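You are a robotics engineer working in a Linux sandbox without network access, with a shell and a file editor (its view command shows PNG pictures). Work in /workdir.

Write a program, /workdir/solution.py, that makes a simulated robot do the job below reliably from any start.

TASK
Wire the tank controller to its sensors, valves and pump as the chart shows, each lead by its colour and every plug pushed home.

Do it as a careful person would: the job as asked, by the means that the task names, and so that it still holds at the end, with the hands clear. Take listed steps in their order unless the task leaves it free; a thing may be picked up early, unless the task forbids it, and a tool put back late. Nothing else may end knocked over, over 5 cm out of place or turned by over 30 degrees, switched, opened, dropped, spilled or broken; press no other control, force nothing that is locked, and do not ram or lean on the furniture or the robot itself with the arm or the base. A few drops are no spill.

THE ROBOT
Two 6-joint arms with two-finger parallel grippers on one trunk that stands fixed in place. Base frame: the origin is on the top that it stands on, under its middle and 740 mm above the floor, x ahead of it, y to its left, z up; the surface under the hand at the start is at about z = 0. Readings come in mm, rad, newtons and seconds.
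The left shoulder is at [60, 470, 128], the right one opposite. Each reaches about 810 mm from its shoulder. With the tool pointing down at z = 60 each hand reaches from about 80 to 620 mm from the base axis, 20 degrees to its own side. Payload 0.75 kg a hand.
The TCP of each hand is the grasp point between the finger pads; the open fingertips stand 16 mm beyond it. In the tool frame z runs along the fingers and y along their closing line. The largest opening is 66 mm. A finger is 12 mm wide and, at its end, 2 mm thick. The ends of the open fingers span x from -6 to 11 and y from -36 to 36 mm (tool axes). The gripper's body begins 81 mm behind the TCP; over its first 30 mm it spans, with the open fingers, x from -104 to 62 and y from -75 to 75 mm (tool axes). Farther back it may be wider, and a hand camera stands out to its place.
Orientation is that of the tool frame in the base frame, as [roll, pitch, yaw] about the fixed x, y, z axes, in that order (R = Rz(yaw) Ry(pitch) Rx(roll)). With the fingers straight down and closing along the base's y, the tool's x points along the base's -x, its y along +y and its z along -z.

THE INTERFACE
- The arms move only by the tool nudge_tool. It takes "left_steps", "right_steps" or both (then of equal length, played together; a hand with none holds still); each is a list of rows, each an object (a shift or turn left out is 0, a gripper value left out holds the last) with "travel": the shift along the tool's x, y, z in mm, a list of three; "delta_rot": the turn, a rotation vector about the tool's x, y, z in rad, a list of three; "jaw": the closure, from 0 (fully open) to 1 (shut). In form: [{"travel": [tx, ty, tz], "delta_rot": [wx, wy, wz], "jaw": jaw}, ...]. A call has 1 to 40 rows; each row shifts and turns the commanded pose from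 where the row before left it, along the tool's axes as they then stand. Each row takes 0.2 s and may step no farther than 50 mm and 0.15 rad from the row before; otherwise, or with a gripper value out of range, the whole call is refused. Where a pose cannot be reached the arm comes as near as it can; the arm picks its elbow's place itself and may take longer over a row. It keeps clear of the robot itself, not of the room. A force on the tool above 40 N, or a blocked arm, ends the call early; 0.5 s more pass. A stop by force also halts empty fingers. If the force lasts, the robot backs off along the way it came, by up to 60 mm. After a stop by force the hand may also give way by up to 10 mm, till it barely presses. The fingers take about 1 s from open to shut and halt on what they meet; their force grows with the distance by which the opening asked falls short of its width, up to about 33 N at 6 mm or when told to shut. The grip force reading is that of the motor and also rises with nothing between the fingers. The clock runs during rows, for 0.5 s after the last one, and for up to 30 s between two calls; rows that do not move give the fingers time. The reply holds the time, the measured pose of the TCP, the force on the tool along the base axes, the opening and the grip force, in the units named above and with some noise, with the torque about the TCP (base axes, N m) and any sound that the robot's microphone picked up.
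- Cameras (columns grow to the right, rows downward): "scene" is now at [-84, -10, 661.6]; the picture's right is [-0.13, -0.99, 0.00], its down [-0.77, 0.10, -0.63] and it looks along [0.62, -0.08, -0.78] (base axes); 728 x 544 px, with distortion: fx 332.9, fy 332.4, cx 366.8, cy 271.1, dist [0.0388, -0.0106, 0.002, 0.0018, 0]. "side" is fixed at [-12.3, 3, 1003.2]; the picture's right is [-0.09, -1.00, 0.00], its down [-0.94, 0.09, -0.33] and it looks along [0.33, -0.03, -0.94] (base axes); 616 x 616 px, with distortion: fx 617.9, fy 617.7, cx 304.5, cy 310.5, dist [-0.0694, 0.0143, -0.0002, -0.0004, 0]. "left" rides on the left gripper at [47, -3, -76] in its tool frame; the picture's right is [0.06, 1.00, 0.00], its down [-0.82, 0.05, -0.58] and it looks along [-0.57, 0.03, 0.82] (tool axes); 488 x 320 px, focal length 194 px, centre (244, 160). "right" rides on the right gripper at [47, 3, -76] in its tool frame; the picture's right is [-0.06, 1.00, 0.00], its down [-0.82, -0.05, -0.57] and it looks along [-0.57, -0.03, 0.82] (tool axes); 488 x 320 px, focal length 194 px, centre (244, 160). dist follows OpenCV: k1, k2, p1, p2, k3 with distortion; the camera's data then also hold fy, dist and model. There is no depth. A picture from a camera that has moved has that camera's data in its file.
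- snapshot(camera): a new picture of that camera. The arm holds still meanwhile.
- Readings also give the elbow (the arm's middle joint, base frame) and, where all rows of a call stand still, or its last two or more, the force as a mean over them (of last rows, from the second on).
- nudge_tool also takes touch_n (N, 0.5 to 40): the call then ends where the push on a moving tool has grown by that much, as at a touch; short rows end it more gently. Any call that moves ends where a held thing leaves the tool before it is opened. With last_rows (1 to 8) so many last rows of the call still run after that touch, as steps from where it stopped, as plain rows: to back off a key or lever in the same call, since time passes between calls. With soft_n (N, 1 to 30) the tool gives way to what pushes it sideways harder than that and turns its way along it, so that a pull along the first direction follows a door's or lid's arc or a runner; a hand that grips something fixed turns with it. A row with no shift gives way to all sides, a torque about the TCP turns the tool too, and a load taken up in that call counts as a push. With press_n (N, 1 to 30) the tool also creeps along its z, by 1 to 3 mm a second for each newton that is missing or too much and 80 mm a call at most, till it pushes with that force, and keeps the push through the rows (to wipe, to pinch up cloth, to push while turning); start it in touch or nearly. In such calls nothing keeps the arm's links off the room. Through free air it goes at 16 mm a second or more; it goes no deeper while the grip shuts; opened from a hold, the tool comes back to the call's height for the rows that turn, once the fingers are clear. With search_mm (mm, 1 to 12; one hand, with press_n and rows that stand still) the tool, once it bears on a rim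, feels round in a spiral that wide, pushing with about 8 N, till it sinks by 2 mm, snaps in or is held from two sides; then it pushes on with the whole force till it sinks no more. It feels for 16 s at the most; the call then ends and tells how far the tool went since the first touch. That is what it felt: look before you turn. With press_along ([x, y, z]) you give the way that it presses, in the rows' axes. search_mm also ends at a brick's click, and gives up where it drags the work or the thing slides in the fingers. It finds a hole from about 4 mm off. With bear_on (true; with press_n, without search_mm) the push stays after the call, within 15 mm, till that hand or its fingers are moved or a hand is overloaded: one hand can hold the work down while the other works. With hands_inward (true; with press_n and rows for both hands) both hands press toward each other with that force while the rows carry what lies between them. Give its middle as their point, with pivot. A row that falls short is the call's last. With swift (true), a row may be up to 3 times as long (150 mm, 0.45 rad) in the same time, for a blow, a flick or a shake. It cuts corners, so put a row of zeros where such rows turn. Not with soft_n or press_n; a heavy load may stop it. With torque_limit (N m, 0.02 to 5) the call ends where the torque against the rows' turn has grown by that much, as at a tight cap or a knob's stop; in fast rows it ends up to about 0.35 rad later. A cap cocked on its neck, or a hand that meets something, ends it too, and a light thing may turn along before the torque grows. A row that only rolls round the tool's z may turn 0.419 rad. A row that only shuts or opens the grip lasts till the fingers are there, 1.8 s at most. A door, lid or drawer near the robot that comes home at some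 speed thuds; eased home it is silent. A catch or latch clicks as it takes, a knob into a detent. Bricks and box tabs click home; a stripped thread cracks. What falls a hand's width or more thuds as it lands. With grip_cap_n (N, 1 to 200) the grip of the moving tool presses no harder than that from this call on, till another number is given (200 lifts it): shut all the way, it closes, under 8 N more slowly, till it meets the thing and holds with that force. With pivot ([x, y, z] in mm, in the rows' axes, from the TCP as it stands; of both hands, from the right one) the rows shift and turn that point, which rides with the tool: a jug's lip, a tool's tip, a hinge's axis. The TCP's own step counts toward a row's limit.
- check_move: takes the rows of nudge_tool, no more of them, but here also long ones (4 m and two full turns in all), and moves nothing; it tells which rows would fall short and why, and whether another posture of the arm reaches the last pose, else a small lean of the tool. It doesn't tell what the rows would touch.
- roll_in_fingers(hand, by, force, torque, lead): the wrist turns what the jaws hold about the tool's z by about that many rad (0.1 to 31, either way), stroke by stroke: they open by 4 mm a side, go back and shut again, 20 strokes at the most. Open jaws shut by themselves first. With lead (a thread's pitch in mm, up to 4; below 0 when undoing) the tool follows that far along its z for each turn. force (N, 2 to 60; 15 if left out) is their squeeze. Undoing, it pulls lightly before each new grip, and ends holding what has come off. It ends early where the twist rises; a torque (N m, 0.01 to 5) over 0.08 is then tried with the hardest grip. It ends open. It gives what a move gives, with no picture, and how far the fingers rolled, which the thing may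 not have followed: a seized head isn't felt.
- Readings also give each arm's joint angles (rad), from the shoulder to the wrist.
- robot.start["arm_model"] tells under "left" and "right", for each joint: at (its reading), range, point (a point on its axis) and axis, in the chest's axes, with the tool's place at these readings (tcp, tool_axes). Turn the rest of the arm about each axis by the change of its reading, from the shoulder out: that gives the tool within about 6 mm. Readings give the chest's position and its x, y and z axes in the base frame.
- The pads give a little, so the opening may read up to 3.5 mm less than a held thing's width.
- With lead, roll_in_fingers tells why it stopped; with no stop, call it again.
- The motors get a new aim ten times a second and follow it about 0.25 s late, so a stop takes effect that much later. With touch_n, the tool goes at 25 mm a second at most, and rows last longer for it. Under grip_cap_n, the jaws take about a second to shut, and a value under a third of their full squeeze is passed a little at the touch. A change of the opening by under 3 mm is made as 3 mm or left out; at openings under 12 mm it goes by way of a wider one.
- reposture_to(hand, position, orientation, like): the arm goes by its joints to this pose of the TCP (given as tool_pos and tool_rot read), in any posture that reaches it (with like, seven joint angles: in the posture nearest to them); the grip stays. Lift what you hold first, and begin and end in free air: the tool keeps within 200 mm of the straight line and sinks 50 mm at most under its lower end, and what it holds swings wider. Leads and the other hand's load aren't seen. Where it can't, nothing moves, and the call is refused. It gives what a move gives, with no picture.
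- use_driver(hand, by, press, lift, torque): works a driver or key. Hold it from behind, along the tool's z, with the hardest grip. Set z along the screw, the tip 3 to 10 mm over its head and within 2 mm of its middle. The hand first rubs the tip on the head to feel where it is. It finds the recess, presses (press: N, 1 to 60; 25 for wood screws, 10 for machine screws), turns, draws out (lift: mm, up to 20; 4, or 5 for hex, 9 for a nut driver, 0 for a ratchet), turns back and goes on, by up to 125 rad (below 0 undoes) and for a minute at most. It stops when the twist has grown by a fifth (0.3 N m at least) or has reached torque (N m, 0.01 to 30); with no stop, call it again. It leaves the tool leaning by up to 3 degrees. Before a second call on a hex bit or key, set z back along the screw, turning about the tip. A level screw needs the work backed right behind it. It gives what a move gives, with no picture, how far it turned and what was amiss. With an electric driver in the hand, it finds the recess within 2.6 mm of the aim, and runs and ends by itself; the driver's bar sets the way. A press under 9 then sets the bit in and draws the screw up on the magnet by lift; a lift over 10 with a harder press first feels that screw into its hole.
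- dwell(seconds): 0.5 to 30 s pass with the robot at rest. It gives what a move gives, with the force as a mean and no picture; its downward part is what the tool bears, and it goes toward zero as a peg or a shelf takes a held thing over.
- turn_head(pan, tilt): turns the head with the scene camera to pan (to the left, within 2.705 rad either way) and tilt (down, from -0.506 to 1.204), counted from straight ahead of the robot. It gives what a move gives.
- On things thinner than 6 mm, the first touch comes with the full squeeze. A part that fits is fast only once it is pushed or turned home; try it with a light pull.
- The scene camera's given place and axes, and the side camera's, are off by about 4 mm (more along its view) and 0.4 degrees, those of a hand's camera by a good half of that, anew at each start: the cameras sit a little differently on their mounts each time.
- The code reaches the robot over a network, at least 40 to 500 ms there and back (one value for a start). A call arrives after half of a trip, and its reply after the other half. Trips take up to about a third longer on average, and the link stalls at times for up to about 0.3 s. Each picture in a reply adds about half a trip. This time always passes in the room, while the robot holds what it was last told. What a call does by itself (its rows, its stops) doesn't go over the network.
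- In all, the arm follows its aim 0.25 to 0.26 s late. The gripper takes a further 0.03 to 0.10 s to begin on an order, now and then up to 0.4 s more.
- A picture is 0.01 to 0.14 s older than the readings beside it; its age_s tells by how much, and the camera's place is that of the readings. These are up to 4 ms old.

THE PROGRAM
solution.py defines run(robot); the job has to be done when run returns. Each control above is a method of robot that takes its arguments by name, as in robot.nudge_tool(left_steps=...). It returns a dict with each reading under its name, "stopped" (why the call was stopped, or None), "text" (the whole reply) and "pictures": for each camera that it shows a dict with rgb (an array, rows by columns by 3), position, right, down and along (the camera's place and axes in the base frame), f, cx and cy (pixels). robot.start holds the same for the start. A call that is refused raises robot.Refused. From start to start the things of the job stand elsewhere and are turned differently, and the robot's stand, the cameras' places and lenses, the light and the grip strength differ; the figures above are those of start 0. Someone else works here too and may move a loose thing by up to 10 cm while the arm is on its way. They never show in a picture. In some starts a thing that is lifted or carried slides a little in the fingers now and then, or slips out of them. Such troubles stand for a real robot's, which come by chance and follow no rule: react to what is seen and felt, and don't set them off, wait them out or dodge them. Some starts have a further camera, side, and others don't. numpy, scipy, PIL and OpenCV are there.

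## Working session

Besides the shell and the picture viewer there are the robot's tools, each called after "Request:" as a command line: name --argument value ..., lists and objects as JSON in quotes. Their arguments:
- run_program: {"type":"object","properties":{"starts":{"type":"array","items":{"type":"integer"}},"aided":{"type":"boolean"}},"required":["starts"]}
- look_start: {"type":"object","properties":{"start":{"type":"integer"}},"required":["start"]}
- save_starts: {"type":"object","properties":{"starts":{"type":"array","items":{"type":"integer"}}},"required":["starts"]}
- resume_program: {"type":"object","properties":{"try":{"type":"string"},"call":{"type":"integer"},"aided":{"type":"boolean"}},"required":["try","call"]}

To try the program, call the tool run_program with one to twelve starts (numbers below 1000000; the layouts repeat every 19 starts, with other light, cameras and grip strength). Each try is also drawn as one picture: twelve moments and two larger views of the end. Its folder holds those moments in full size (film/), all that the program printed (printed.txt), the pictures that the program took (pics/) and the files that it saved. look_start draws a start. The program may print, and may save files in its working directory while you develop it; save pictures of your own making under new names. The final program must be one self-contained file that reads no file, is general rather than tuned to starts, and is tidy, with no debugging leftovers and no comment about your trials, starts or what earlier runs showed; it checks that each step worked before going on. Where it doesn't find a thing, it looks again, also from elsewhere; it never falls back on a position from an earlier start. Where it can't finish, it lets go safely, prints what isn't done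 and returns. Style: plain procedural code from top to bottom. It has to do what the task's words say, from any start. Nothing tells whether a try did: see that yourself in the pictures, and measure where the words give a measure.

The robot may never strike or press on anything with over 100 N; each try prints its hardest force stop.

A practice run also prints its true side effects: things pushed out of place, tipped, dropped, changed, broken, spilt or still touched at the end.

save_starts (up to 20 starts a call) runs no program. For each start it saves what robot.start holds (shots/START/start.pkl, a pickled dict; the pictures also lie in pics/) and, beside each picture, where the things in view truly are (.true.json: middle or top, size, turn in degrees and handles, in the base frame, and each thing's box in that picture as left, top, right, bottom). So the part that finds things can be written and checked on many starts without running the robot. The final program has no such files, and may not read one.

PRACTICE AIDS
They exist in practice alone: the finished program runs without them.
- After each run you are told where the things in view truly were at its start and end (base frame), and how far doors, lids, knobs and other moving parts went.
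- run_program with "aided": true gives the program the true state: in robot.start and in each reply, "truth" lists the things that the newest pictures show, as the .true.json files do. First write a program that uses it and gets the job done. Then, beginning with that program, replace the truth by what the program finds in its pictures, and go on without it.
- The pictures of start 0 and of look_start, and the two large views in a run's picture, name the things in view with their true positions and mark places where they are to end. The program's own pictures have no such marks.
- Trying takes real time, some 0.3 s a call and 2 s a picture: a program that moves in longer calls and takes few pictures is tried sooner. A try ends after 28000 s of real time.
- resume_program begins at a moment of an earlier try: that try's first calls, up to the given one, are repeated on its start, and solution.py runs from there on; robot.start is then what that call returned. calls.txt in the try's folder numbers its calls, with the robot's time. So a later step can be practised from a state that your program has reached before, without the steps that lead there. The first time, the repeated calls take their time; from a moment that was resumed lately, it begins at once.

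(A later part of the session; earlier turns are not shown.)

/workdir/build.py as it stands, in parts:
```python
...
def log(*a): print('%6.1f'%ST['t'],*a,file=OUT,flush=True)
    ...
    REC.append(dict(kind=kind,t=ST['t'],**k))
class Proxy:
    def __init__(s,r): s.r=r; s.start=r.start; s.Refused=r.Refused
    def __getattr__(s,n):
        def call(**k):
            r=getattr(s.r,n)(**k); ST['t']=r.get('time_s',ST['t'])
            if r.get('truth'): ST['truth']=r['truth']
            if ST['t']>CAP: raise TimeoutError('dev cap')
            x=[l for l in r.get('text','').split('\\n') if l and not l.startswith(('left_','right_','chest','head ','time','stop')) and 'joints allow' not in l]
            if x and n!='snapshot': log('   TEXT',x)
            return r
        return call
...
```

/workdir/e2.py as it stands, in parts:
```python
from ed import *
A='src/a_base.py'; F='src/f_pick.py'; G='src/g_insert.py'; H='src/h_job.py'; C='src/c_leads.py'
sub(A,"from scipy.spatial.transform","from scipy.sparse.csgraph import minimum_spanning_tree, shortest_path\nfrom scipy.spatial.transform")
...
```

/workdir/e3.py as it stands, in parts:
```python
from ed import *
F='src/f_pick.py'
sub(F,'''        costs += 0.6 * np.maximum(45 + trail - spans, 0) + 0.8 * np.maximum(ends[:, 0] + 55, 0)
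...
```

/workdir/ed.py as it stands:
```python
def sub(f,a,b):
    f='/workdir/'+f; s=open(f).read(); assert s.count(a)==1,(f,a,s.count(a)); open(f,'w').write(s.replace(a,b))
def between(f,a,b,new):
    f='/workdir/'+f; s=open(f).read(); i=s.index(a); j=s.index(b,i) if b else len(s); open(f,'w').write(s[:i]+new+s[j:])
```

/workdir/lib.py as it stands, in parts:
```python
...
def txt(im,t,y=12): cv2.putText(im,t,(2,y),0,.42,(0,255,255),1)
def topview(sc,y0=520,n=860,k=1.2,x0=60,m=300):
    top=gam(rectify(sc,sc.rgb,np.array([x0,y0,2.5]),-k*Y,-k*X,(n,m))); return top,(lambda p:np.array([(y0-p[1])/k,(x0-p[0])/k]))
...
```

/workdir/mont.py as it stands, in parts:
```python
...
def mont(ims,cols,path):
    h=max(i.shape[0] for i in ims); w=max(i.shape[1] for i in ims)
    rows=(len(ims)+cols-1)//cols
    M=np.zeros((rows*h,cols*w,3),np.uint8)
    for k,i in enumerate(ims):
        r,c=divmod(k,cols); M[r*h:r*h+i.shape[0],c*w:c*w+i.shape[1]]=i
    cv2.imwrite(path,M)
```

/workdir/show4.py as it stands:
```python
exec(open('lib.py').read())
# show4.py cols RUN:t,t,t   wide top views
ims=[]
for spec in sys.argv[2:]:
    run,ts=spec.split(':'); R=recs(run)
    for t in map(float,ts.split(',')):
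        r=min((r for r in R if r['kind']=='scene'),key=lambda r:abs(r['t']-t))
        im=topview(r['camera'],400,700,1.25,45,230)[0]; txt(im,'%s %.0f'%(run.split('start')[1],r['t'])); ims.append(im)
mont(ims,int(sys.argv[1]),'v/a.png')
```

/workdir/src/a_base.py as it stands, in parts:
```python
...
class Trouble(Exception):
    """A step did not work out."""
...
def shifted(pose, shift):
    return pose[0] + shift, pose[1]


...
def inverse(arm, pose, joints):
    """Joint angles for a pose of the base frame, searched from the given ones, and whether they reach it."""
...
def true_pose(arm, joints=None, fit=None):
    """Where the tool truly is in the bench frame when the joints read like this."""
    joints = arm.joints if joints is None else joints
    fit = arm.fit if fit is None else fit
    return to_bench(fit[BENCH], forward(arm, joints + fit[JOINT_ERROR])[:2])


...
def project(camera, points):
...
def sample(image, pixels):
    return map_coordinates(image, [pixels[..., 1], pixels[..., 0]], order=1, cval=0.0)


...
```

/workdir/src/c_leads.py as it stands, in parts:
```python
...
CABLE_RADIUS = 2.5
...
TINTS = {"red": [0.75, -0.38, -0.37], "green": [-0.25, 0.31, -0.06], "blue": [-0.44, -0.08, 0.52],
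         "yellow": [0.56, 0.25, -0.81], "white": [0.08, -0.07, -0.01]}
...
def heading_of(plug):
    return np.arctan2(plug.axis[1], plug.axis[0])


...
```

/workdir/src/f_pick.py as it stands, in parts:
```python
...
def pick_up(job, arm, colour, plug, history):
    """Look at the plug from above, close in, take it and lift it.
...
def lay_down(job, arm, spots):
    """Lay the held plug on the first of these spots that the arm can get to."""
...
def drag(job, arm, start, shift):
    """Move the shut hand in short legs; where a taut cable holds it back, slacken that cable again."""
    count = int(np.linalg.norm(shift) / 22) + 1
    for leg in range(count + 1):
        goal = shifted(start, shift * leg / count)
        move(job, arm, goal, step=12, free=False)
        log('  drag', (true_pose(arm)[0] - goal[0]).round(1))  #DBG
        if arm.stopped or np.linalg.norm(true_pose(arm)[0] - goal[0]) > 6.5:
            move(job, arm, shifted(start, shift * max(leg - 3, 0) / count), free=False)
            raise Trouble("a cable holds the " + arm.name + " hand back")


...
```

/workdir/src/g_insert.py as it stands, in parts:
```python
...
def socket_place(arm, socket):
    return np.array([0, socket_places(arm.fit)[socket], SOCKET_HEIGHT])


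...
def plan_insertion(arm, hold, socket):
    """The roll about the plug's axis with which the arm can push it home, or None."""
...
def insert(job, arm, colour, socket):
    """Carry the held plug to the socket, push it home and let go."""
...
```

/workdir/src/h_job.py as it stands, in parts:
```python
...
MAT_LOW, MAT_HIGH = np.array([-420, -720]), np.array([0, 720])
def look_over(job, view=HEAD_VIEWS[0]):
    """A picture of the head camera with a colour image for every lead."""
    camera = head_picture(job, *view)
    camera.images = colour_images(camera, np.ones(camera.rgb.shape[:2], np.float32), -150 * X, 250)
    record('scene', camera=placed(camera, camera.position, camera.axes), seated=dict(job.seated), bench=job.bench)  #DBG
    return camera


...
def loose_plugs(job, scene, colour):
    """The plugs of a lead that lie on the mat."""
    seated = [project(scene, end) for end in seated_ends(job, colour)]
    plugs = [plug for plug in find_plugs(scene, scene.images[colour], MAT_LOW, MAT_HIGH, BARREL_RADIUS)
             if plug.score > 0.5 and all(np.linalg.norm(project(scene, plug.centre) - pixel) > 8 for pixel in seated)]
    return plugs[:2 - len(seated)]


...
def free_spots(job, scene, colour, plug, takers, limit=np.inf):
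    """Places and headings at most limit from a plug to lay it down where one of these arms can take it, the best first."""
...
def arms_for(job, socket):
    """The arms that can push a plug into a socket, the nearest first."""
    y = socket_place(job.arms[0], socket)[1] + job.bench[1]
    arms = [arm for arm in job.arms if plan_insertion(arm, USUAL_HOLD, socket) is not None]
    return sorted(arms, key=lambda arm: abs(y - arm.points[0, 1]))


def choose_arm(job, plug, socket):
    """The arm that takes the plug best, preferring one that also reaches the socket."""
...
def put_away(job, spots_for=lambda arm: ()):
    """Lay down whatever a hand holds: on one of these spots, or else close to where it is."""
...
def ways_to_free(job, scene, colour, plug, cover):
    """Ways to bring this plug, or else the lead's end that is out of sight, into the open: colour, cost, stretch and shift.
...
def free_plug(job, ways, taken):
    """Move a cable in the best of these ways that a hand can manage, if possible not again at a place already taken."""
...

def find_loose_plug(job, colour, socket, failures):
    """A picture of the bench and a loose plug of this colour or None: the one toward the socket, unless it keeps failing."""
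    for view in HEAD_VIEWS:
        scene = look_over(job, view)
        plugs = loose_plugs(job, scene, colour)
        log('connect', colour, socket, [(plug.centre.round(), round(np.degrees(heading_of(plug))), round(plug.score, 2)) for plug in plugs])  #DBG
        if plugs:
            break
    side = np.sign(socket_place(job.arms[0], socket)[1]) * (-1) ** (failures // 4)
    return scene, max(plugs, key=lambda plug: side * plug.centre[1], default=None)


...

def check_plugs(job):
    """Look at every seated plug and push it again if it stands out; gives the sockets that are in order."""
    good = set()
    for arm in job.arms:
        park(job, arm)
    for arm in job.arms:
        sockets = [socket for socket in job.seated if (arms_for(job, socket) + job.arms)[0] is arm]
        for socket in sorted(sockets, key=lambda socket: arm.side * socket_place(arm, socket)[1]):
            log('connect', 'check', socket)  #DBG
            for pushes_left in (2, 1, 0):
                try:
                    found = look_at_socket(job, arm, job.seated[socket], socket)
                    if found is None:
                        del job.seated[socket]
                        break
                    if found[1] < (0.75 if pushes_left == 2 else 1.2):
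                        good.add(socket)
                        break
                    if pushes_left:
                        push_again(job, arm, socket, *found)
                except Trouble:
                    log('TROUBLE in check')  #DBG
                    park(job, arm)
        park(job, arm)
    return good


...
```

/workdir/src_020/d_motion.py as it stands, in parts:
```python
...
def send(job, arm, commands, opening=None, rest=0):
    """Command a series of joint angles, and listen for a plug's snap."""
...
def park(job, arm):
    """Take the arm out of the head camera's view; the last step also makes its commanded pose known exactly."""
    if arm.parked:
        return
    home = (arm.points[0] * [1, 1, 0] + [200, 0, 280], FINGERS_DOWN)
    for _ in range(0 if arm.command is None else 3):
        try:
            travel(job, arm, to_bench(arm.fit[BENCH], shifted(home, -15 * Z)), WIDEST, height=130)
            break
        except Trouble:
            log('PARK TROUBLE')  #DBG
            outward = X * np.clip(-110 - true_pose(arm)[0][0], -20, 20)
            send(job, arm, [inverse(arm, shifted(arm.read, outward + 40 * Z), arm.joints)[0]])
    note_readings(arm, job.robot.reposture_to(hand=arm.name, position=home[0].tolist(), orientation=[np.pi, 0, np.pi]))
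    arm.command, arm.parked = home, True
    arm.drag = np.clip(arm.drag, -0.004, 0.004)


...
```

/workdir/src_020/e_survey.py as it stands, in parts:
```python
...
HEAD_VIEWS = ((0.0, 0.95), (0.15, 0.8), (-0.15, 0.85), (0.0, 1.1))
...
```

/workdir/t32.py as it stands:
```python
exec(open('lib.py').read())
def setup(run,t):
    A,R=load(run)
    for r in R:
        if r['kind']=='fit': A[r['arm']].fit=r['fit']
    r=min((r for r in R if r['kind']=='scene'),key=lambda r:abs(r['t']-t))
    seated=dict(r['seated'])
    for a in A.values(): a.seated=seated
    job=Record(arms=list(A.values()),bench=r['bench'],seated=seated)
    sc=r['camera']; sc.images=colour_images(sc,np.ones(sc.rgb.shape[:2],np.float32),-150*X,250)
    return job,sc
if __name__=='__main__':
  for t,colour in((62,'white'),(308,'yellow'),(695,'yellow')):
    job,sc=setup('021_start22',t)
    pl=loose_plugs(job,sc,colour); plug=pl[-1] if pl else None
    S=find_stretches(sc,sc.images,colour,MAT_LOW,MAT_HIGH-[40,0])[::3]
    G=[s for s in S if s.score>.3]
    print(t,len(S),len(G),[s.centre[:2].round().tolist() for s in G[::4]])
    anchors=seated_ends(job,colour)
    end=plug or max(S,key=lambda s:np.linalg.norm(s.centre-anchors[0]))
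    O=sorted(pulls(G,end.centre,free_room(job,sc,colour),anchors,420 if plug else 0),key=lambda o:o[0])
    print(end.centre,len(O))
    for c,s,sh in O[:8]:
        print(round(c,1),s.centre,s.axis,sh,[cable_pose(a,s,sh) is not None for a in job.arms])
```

Request:
resume_program --try "021_start22" --call 203

```text
start 22: the program ran to its end; ended at 547 s after 132 calls; force stops 2, the hardest at 46 N; side effects: none; picture: runs/022_start22/film.png
truly, at the start (base frame, mm): blue lead middle [257.0, 50.0, 3.0]; blue plug middle [282.0, 295.0, 7.0], turned 167.0 degrees; blue plug middle [233.0, -196.0, 7.0], turned 167.0 degrees; yellow lead middle [354.0, -207.0, 4.0]; yellow plug middle [271.0, 12.0, 7.0], turned 40.0 degrees; yellow plug middle [348.0, -450.0, 7.0], turned 170.0 degrees; green lead middle [301.0, -52.0, 4.0]; green plug middle [320.0, 193.0, 7.0], turned 169.0 degrees; green plug middle [318.0, -296.0, 7.0], turned -167.0 degrees; red lead middle [305.0, -145.0, 3.0]; red plug middle [329.0, 95.0, 7.0], turned 172.0 degrees; red plug middle [290.0, -382.0, 7.0], turned -168.0 degrees; white lead middle [385.0, -51.0, 4.0]; white plug middle [390.0, 193.0, 7.0], turned -179.0 degrees; white plug middle [403.0, -291.0, 7.0], turned -156.0 degrees; wiring chart middle [630.0, -100.0, 187.0], turned -90.0 degrees
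truly, at the end (base frame, mm): blue lead middle [247.0, 50.0, 3.0]; blue plug middle [282.0, 294.0, 8.0], turned -6.0 degrees; blue plug middle [211.0, -194.0, 8.0], turned -6.0 degrees; yellow lead middle [301.0, -9.0, 22.0]; yellow plug middle [405.0, 130.0, 40.0], turned 90.0 degrees; yellow plug middle [386.0, -167.0, 10.0], turned 58.0 degrees; green lead middle [284.0, -65.0, 4.0]; green plug middle [317.0, 177.0, 8.0], turned -10.0 degrees; green plug middle [315.0, -301.0, 8.0], turned -160.0 degrees; red lead middle [271.0, -165.0, 3.0]; red plug middle [327.0, 74.0, 8.0], turned -18.0 degrees; red plug middle [197.0, -400.0, 8.0], turned 161.0 degrees; white lead middle [344.0, -288.0, 27.0]; white plug middle [405.0, -469.0, 40.0], turned 80.0 degrees; white plug middle [405.0, -161.0, 39.0], turned -89.0 degrees; tie mounts carton middle [590.0, 583.0, 15.0], turned -86.0 degrees
{9: 'white', 4: 'white', 6: 'yellow'}
```

```bash
cd /workdir; grep -vE "settle|grasp|socket" runs/022_start22/log.txt | sed -E 's/ +/ /g; s/np.float64//; s/array//' | awk '/drag/{printf "%s", substr($0, index($0,"[")); next}{print}' | cut -c1-230 | head -70; python3 show4.py 2 022_start22:308,340,370,400,430,460,500,547
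```

```text
 313.4 connect yellow 3 [(([ -7., -216., 7.]), -93, (0.65))]
 313.4 TROUBLE neither hand can get at the plug
 313.4 connect yellow 3 [(([ -7., -218., 7.]), -93, (0.65))]
 313.4 FREE yellow right [-64. -46. 2.5] [-34.4 83.1 0. ] -1.5
 323.3 down [-0.4 0.6 3.5]
 324.5 PULL [-82. -52. 2.5] [-34.4 83.1 0. ] 1.9
[ 2.7 -1.4 0.8][ 12.4 -11.2 -0.9] 330.0 TROUBLE a cable holds the right hand back
 335.3 connect yellow 3 [(([ -8., -216., 7.]), -93, (0.65))]
 335.3 TROUBLE neither hand can get at the plug
 335.3 connect yellow 3 [(([ -8., -216., 7.]), -93, (0.64))]
 335.3 FREE yellow right [-70. 20. 2.5] [-23. 55.4 0. ] 7.4
 352.5 down [1.1 0.3 6.3]
 354.0 PULL [-82. 20. 2.5] [-23. 55.4 0. ] 0.0
[ 0.8 -0. -0.6][-0.5 0. 0.3][-0.3 -0.7 0. ][-0.3 -0. -0.4] 367.4 connect yellow 3 [(([ -8., -216., 7.]), -93, (0.64))]
 367.4 TROUBLE neither hand can get at the plug
 367.4 connect yellow 3 [(([ -8., -216., 7.]), -93, (0.64))]
 367.4 TROUBLE neither hand can get at the plug
 367.4 connect yellow 3 [(([ -9., -216., 7.]), -96, (0.65))]
 367.4 FREE yellow right [-76. 62. 2.5] [ 0. 60. 0.] 12.6
 380.3 down [ 0.4 -0.6 3.4]
 381.5 PULL [-82. 62. 2.5] [ 0. 60. 0.] 0.6
[-0.4 -0.2 -3.3][ 4.5 -3. -0.7][ 4.1 -2.1 -0.4][ 0.7 -1.7 -0.6] 389.0 PARK TROUBLE
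 389.9 PARK TROUBLE
 390.9 PARK TROUBLE
 394.4 connect yellow 3 [(([ -6., -172., 7.]), -81, (0.62))]
 394.4 TROUBLE neither hand can get at the plug
 394.4 connect yellow 3 [(([ -7., -171., 7.]), -81, (0.62))]
 394.4 FREE yellow right [-80. -48. 2.5] [-68.9 166.3 0. ] 0.2
 417.6 down [-0.8 0.9 3.5]
 419.2 PULL [-70. -70. 2.5] [-68.9 166.3 0. ] 0.0
[-0.8 2.2 1.4][ 0.5 -1.1 0.6][ 1.2 -0.6 0.3][ 4.3 -2.5 0.5][ 2.2 -0.8 0.4][0.3 0.2 0.5][-0.3 0.2 0.8][0.1 0.2 0.6][-0.1 -0.4 0.9][ 0.1 -0.2 0.1] 440.2 connect yellow 3 [(([ -18., -118., 7.]), -78, (0.59))]
 447.8 seen yellow [ -20.6 -116.9 8.2] -67.9 rough 1.00 fit 0.64 tilt -2.1 [ 1.9 -5.9 0.7]
 457.0 seen yellow [ -20.6 -117.9 8.2] -63.0 rough 0.93 fit 0.48 tilt 0.0 [0. 0. 0.]
 471.1 down [-1. -0.2 4.5]
 473.3 holding 13.6 [-10.2 0. 14.9] -0.2
 473.3 TROUBLE the yellow plug was not taken by its barrel alone
 473.3 lay down [ -80. -126.4] -1.1072136046499794
 486.8 connect yellow 3 [(([ -76., -122., 7.]), -114, (0.51))]
 486.8 FREE yellow right [-160. 32. 2.5] [ 49.7 120.1 0. ] -10.7
 497.0 down [-0. -1.2 4.2]
 498.2 PULL [-160. 32. 2.5] [ 49.7 120.1 0. ] 2.2
[-1.3 -0.1 -0.6][ 0.2 -1. -0.6][ 2.4 -2. -0.9][ 4.8 -4.1 -1.4] 506.9 TROUBLE a cable holds the right hand back
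 513.6 connect yellow 3 []
 515.1 connect yellow 3 []
 516.8 connect yellow 3 []
 518.4 connect yellow 3 []
 518.4 FREE yellow right [-156. -6. 2.5] [ 0. 90. 0.] -21.0
 529.0 down [ 0.8 -0. 3.3]
 530.3 PULL [-142. -26. 2.5] [ 0. 90. 0.] 1.0
[-0.3 -0.2 -2. ][ 2.6 -1.3 -0.7][ 8.8 -5.2 -0.7] 537.2 TROUBLE a cable holds the right hand back
```

View /workdir/v/a.png

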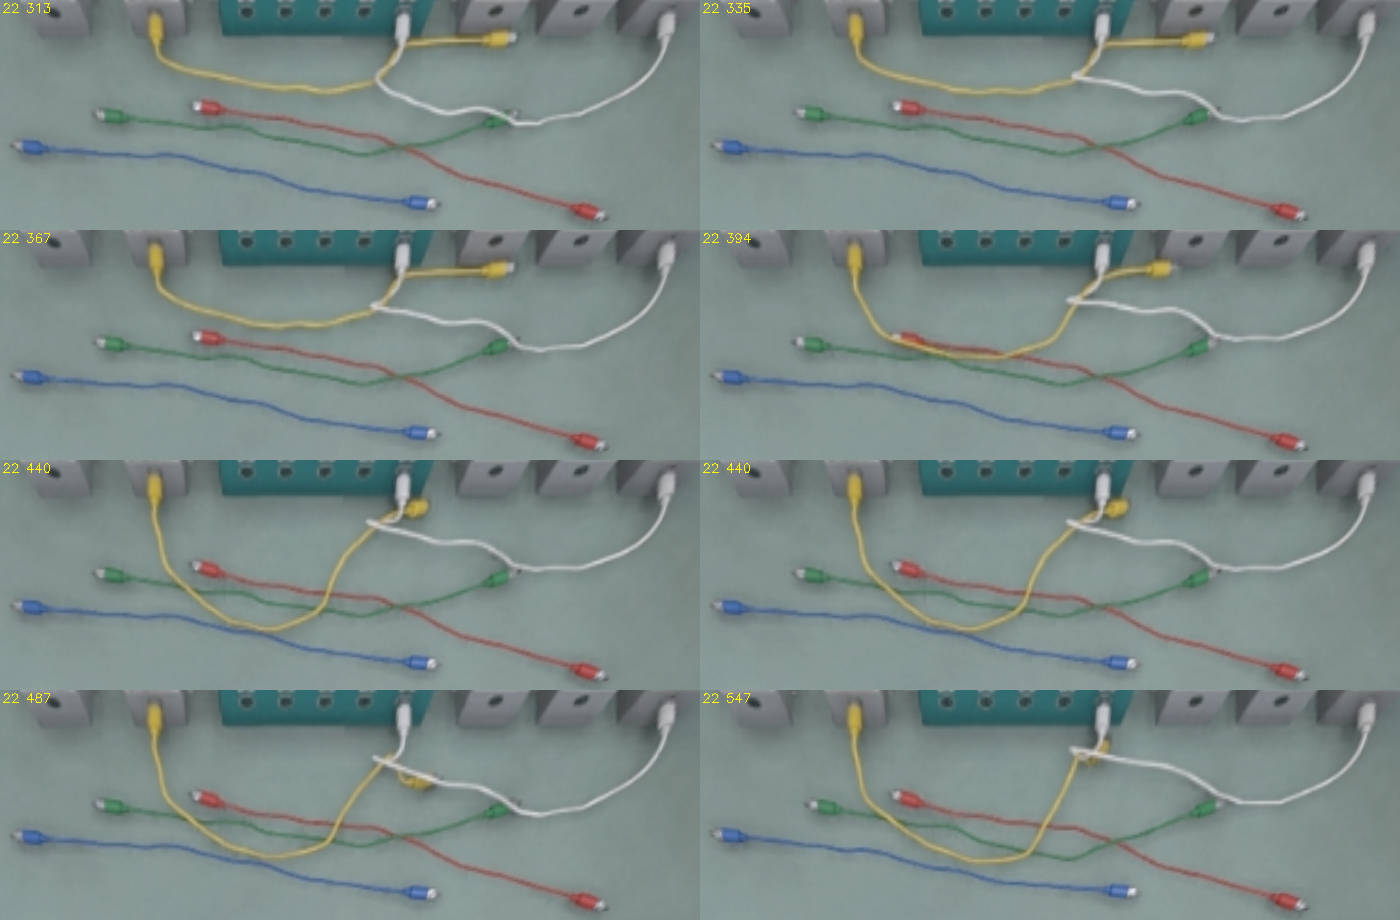

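```bash
cd /workdir; cat > t35.py <<'E'
__name__='x'; exec(open('t32.py').read())
def covers(scene,colour):
    """gaps of a lead and colours in them"""
    places=np.mgrid[MAT_LOW[0]:0:2,MAT_LOW[1]:MAT_HIGH[1]:2,CABLE_RADIUS:CABLE_RADIUS+1].reshape(3,-1).T
    own=sample(scene.images[colour],project(scene,places))
    places=places[own>0.5]
    apart=np.linalg.norm(places[:,None]-places,axis=2)
    tree=minimum_spanning_tree(apart).tocoo(); out=[]
    for i,j,d in zip(tree.row,tree.col,tree.data):
        if 3<d<90:
            px=project(scene,places[i]+np.linspace(.2,.8,7)[:,None]*(places[j]-places[i]))
            sh={c:sample(im,px).mean() for c,im in scene.images.items() if c!=colour}
            c=max(sh,key=sh.get); out.append((c,sh[c],d,places[i],places[j]))
    return out
ims=[]
for run in sys.argv[1:]:
    job,sc=setup(run,0); im,P=topview(sc,400+0,700,1.2,10,230); res=[]
    for colour in TINTS:
        for c,s,d,a,b in covers(sc,colour):
            if s>.15:
                res.append('%s>%s %.0f/%.1f'%(c[0],colour[0],d,s)); p=P((a+b)/2).astype(int); cv2.putText(im,c[0]+'>'+colour[0],(p[0]-12,p[1]-8),0,.4,(255,0,255),1)
    print(run,res); txt(im,run); ims.append(im)
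mont(ims,2,'v/a.png')
E
python3 t35.py 021_start{21,22,25,28,29,30,33,35,45,50}
```

```text
021_start21 ['y>w 88/0.2', 'g>w 63/0.2']
021_start22 ['y>r 60/0.2', 'y>g 39/0.3', 'y>w 25/0.2']
021_start25 ['r>g 37/0.2', 'g>b 17/0.2', 'r>w 39/0.2']
021_start28 ['g>r 46/0.5', 'r>g 58/0.3', 'y>g 76/0.5', 'r>y 27/0.4']
021_start29 ['b>w 30/0.2']
021_start30 ['w>r 20/0.4', 'w>r 12/0.5', 'r>w 49/0.6']
021_start33 ['g>w 72/0.2']
021_start35 ['y>r 32/0.4', 'y>w 26/0.2']
021_start45 []
021_start50 []
```

View /workdir/v/a.png

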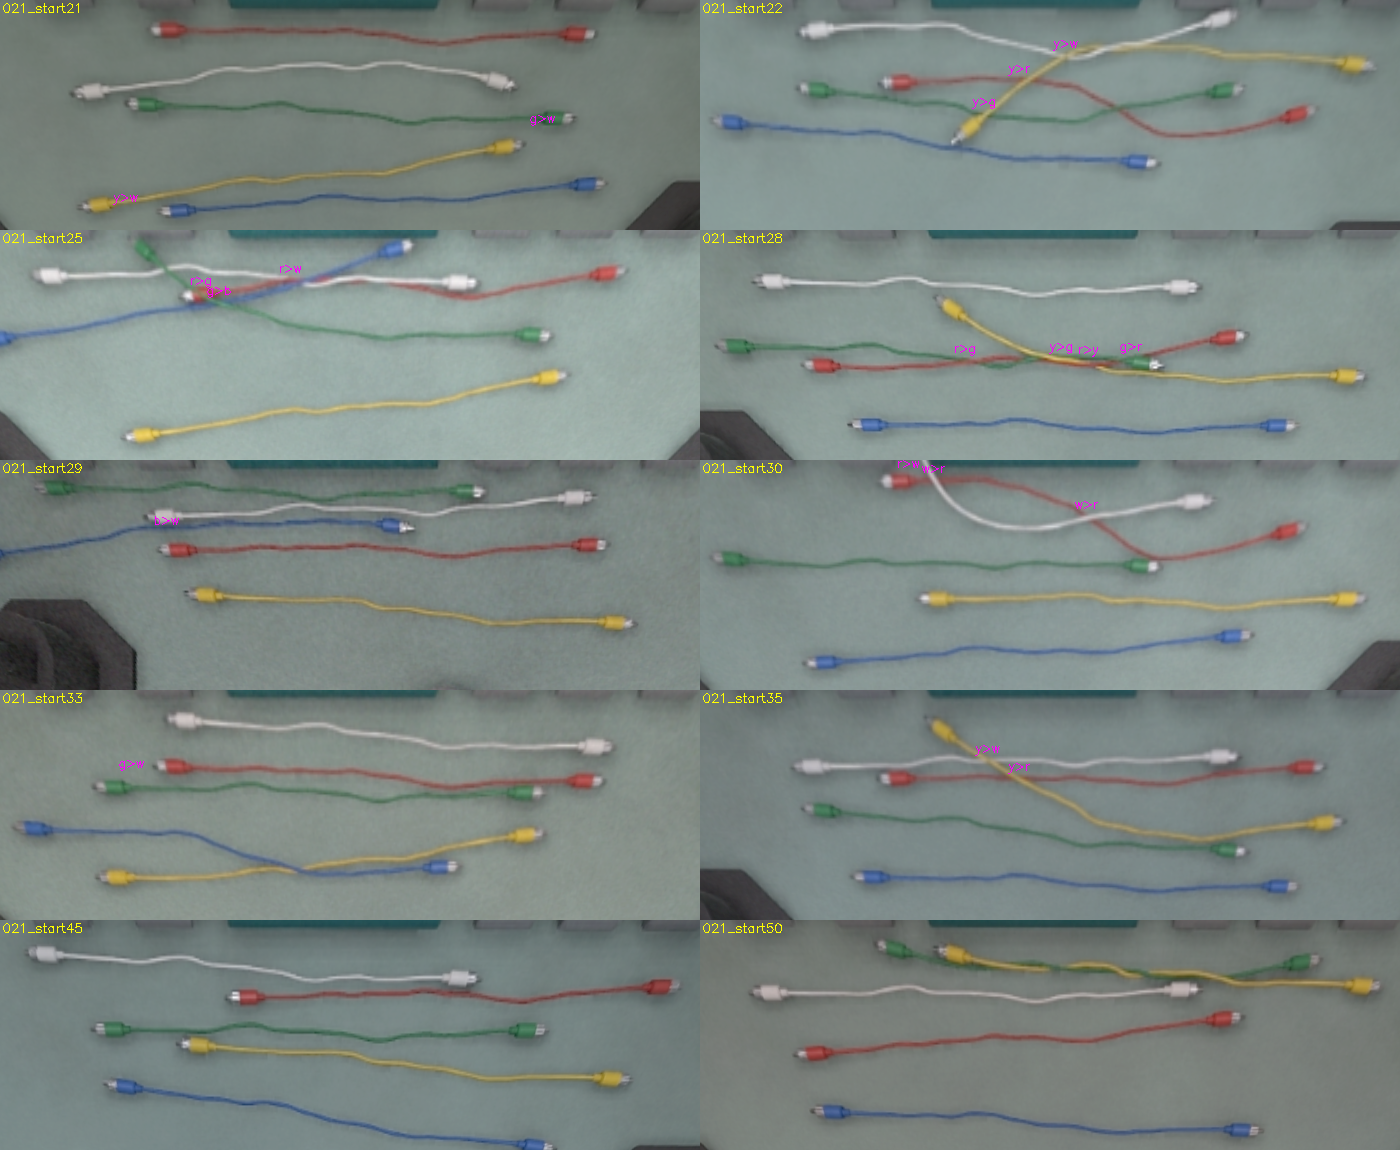

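```bash
cd /workdir; cat > e4.py <<'E'
from ed import *
H='src/h_job.py'; D='src/d_motion.py'
between(H,'def find_loose_plug(','def check_plugs(','''def find_loose_plug(job, colour, side):
    """A picture of the bench, and the loose plug of this colour that lies farthest toward a side or None."""
    for view in HEAD_VIEWS:
        scene = look_over(job, view)
        plugs = loose_plugs(job, scene, colour)
        log('connect', colour, job.socket, [(plug.centre.round(), round(np.degrees(heading_of(plug))), round(plug.score, 2)) for plug in plugs])  #DBG
        if plugs:
            break
    return scene, max(plugs, key=lambda plug: side * plug.centre[1], default=None)


def connect(job, colour, socket):
    """Put a loose plug of this colour into the socket: the one toward it, unless that one cannot be freed."""
    job.socket = socket  #DBG
    history, hindrance, misses, freeings = Record(grasps=[], pulls=[], pitch=0.0), None, 0, 0
    for _ in range(18):
        scene, plug = find_loose_plug(job, colour, socket_place(job.arms[0], socket)[1] * (-1) ** (freeings // 2))
        if plug is None or hindrance:
            with suppress(Trouble):
                free_plug(job, ways_to_free(job, scene, colour, plug, getattr(hindrance, "cover", None)), history.pulls)
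            hindrance, misses, freeings = None, 0, freeings + 1
            continue
        try:
            arm = choose_arm(job, plug, socket)
            if pick_up(job, arm, colour, plug, history) and plan_insertion(arm, arm.holding, socket) is not None:
                insert(job, arm, colour, socket)
            else:
                lay_down(job, arm, free_spots(job, scene, colour, plug, arms_for(job, socket) or job.arms))
        except Trouble as trouble:
            log('TROUBLE', trouble)  #DBG
            misses += 1
            hindrance = trouble if isinstance(trouble, HemmedIn) or misses == 3 else None
            # Close to where the plug was taken, so that nothing that came along with it is tugged at.
            put_away(job, lambda arm: free_spots(job, scene, colour, arm.picked_at, [arm], 70))
        if socket in job.seated:
            return


''')
sub(D,'''            outward = X * np.clip(-110 - true_pose(arm)[0][0], -20, 20)
            send(job, arm, [inverse(arm, shifted(arm.read, outward + 40 * Z), arm.joints)[0]])
''','''            step = [np.clip(-110 - true_pose(arm)[0][0], -20, 20), 0.05 * (home[0] - arm.read[0])[1], 40]
            send(job, arm, [inverse(arm, shifted(arm.read, step), arm.joints)[0]])
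''')
sub('build.py',"class Proxy:","_T=Trouble.__init__\nclass Proxy:") if False else None
sub('src/f_pick.py','''            raise Trouble("a cable holds the''','''            log('TROUBLE held back')  #DBG
            raise Trouble("a cable holds the''')
E
python3 e4.py; python3 build.py 1500 021_start22 308.4 "connect(job,'yellow',3); print(job.seated); look_over(job)"
```

```text
1787 lines
```

Request:
resume_program --try "021_start22" --call 203

```text
start 22: the program ran to its end; ended at 481 s after 120 calls; force stops 0; side effects: none; picture: runs/023_start22/film.png
truly, at the start (base frame, mm): blue lead middle [257.0, 50.0, 3.0]; blue plug middle [282.0, 295.0, 7.0], turned 167.0 degrees; blue plug middle [233.0, -196.0, 7.0], turned 167.0 degrees; yellow lead middle [354.0, -207.0, 4.0]; yellow plug middle [271.0, 12.0, 7.0], turned 40.0 degrees; yellow plug middle [348.0, -450.0, 7.0], turned 170.0 degrees; green lead middle [301.0, -52.0, 4.0]; green plug middle [320.0, 193.0, 7.0], turned 169.0 degrees; green plug middle [318.0, -296.0, 7.0], turned -167.0 degrees; red lead middle [305.0, -145.0, 3.0]; red plug middle [329.0, 95.0, 7.0], turned 172.0 degrees; red plug middle [290.0, -382.0, 7.0], turned -168.0 degrees; white lead middle [385.0, -51.0, 4.0]; white plug middle [390.0, 193.0, 7.0], turned -179.0 degrees; white plug middle [403.0, -291.0, 7.0], turned -156.0 degrees; wiring chart middle [630.0, -100.0, 187.0], turned -90.0 degrees
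truly, at the end (base frame, mm): blue lead middle [251.0, 49.0, 3.0]; blue plug middle [280.0, 294.0, 8.0], turned -6.0 degrees; blue plug middle [209.0, -194.0, 8.0], turned 175.0 degrees; yellow lead middle [289.0, 6.0, 22.0]; yellow plug middle [405.0, 130.0, 40.0], turned 91.0 degrees; yellow plug middle [406.0, -116.0, 40.0], turned 89.0 degrees; green lead middle [254.0, 104.0, 6.0]; green plug middle [329.0, 321.0, 8.0], turned -43.0 degrees; green plug middle [304.0, -126.0, 8.0], turned -150.0 degrees; red lead middle [269.0, -166.0, 3.0]; red plug middle [328.0, 74.0, 8.0], turned -11.0 degrees; red plug middle [197.0, -402.0, 8.0], turned 160.0 degrees; white lead middle [335.0, -292.0, 24.0]; white plug middle [405.0, -469.0, 40.0], turned 81.0 degrees; white plug middle [405.0, -161.0, 39.0], turned -91.0 degrees; tie mounts carton middle [590.0, 583.0, 15.0], turned -86.0 degrees
{9: 'white', 4: 'white', 6: 'yellow', 3: 'yellow'}
```

```bash
cd /workdir; grep -vE "settle|grasp|socket|down|entry|10N|push" runs/023_start22/log.txt | sed -E 's/ +/ /g; s/np.float64//; s/array//' | awk '/drag/{next}{print}' | cut -c1-150 | head -40; python3 build.py 2000
```

```text
 313.4 connect yellow 3 [(([ -7., -218., 7.]), -93, (0.65))]
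 313.4 TROUBLE neither hand can get at the plug
 313.4 connect yellow 3 [(([ -7., -218., 7.]), -93, (0.64))]
 313.4 FREE yellow right [-62. -50. 2.5] [-42.4 42.4 0. ] 1.6
 325.1 PULL [-78. -58. 2.5] [-42.4 42.4 0. ] 2.8
 328.3 TROUBLE held back
 336.1 connect yellow 3 [(([ -6., -212., 7.]), -87, (0.65))]
 336.1 TROUBLE neither hand can get at the plug
 336.1 connect yellow 3 [(([ -6., -212., 7.]), -87, (0.65))]
 336.1 FREE yellow right [-74. -4. 2.5] [-23. 55.4 0. ] 6.3
 353.8 PULL [-82. -6. 2.5] [-23. 55.4 0. ] 0.4
 366.9 connect yellow 3 [(([ -8., -166., 7.]), -81, (0.62))]
 366.9 TROUBLE neither hand can get at the plug
 366.9 connect yellow 3 [(([ -8., -166., 7.]), -81, (0.62))]
 366.9 FREE yellow left [-130. 66. 2.5] [-68.9 166.3 0. ] 3.6
 378.5 PULL [-132. 46. 2.5] [-68.9 166.3 0. ] 3.1
 398.8 connect yellow 3 [(([-107., -33., 7.]), -57, (0.75))]
 403.3 seen yellow [-106.8 -31. 7.7] -59.3 rough 1.00 fit 0.87 tilt 0.4 [-0.8 1. 0.2]
 405.3 seen yellow [-107.1 -30.5 8.4] -59.5 rough 1.00 fit 0.82 tilt -1.7 [-1.3 2.4 0.7]
 415.0 connect yellow 3 [(([-107., -32., 7.]), -57, (0.74))]
 419.5 seen yellow [-106.1 -31. 7.7] -57.0 rough 1.00 fit 0.76 tilt -1.2 [-0.1 0.5 0.2]
 421.3 seen yellow [-106.2 -30.2 8.4] -56.9 rough 1.00 fit 0.87 tilt -1.5 [-1.1 2.8 0.8]
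 426.6 holding 14.2 [-2.1 0. 15.3] 14.9
 426.6 in hand [-5.4 0.4 14.8] lean 17.4 yaw 1.5 score 0.27 0.44 tip [-31.3 1.1 22.9]
 426.6 in hand [2.9 0.9 6.8] lean 32.0 yaw 1.9 score 0.29 0.41 tip [-20.2 1.8 21.2]
 428.2 beside [ True False]
 429.6 beside [ True False]
 431.0 beside [ True False]
 431.0 TROUBLE a cable came up with the yellow plug
 443.1 connect yellow 3 [(([-68., -17., 7.]), -27, (0.71))]
 447.5 seen yellow [-69.6 -15.3 7.5] -29.6 rough 1.00 fit 0.81 tilt -1.0 [-0.1 -0.3 0. ]
 449.2 seen yellow [-69.5 -14.9 7.6] -29.7 rough 1.00 fit 0.87 tilt -0.2 [-1.5 0.9 0.2]
 454.5 holding 13.6 [ 2.1 -0. 11.7] 14.9
 454.5 in hand [ 0.7 1. 13.5] lean 13.9 yaw -1.5 score 0.62 0.90 tip [-25.7 0.3 20. ]
 458.7 in hand [ 1.4 1.2 12.2] lean 14.4 yaw -1.3 score 0.81 0.94 tip [-24.9 0.5 19. ]
 469.9 TEXT ['heard: snap']
1778 lines
```

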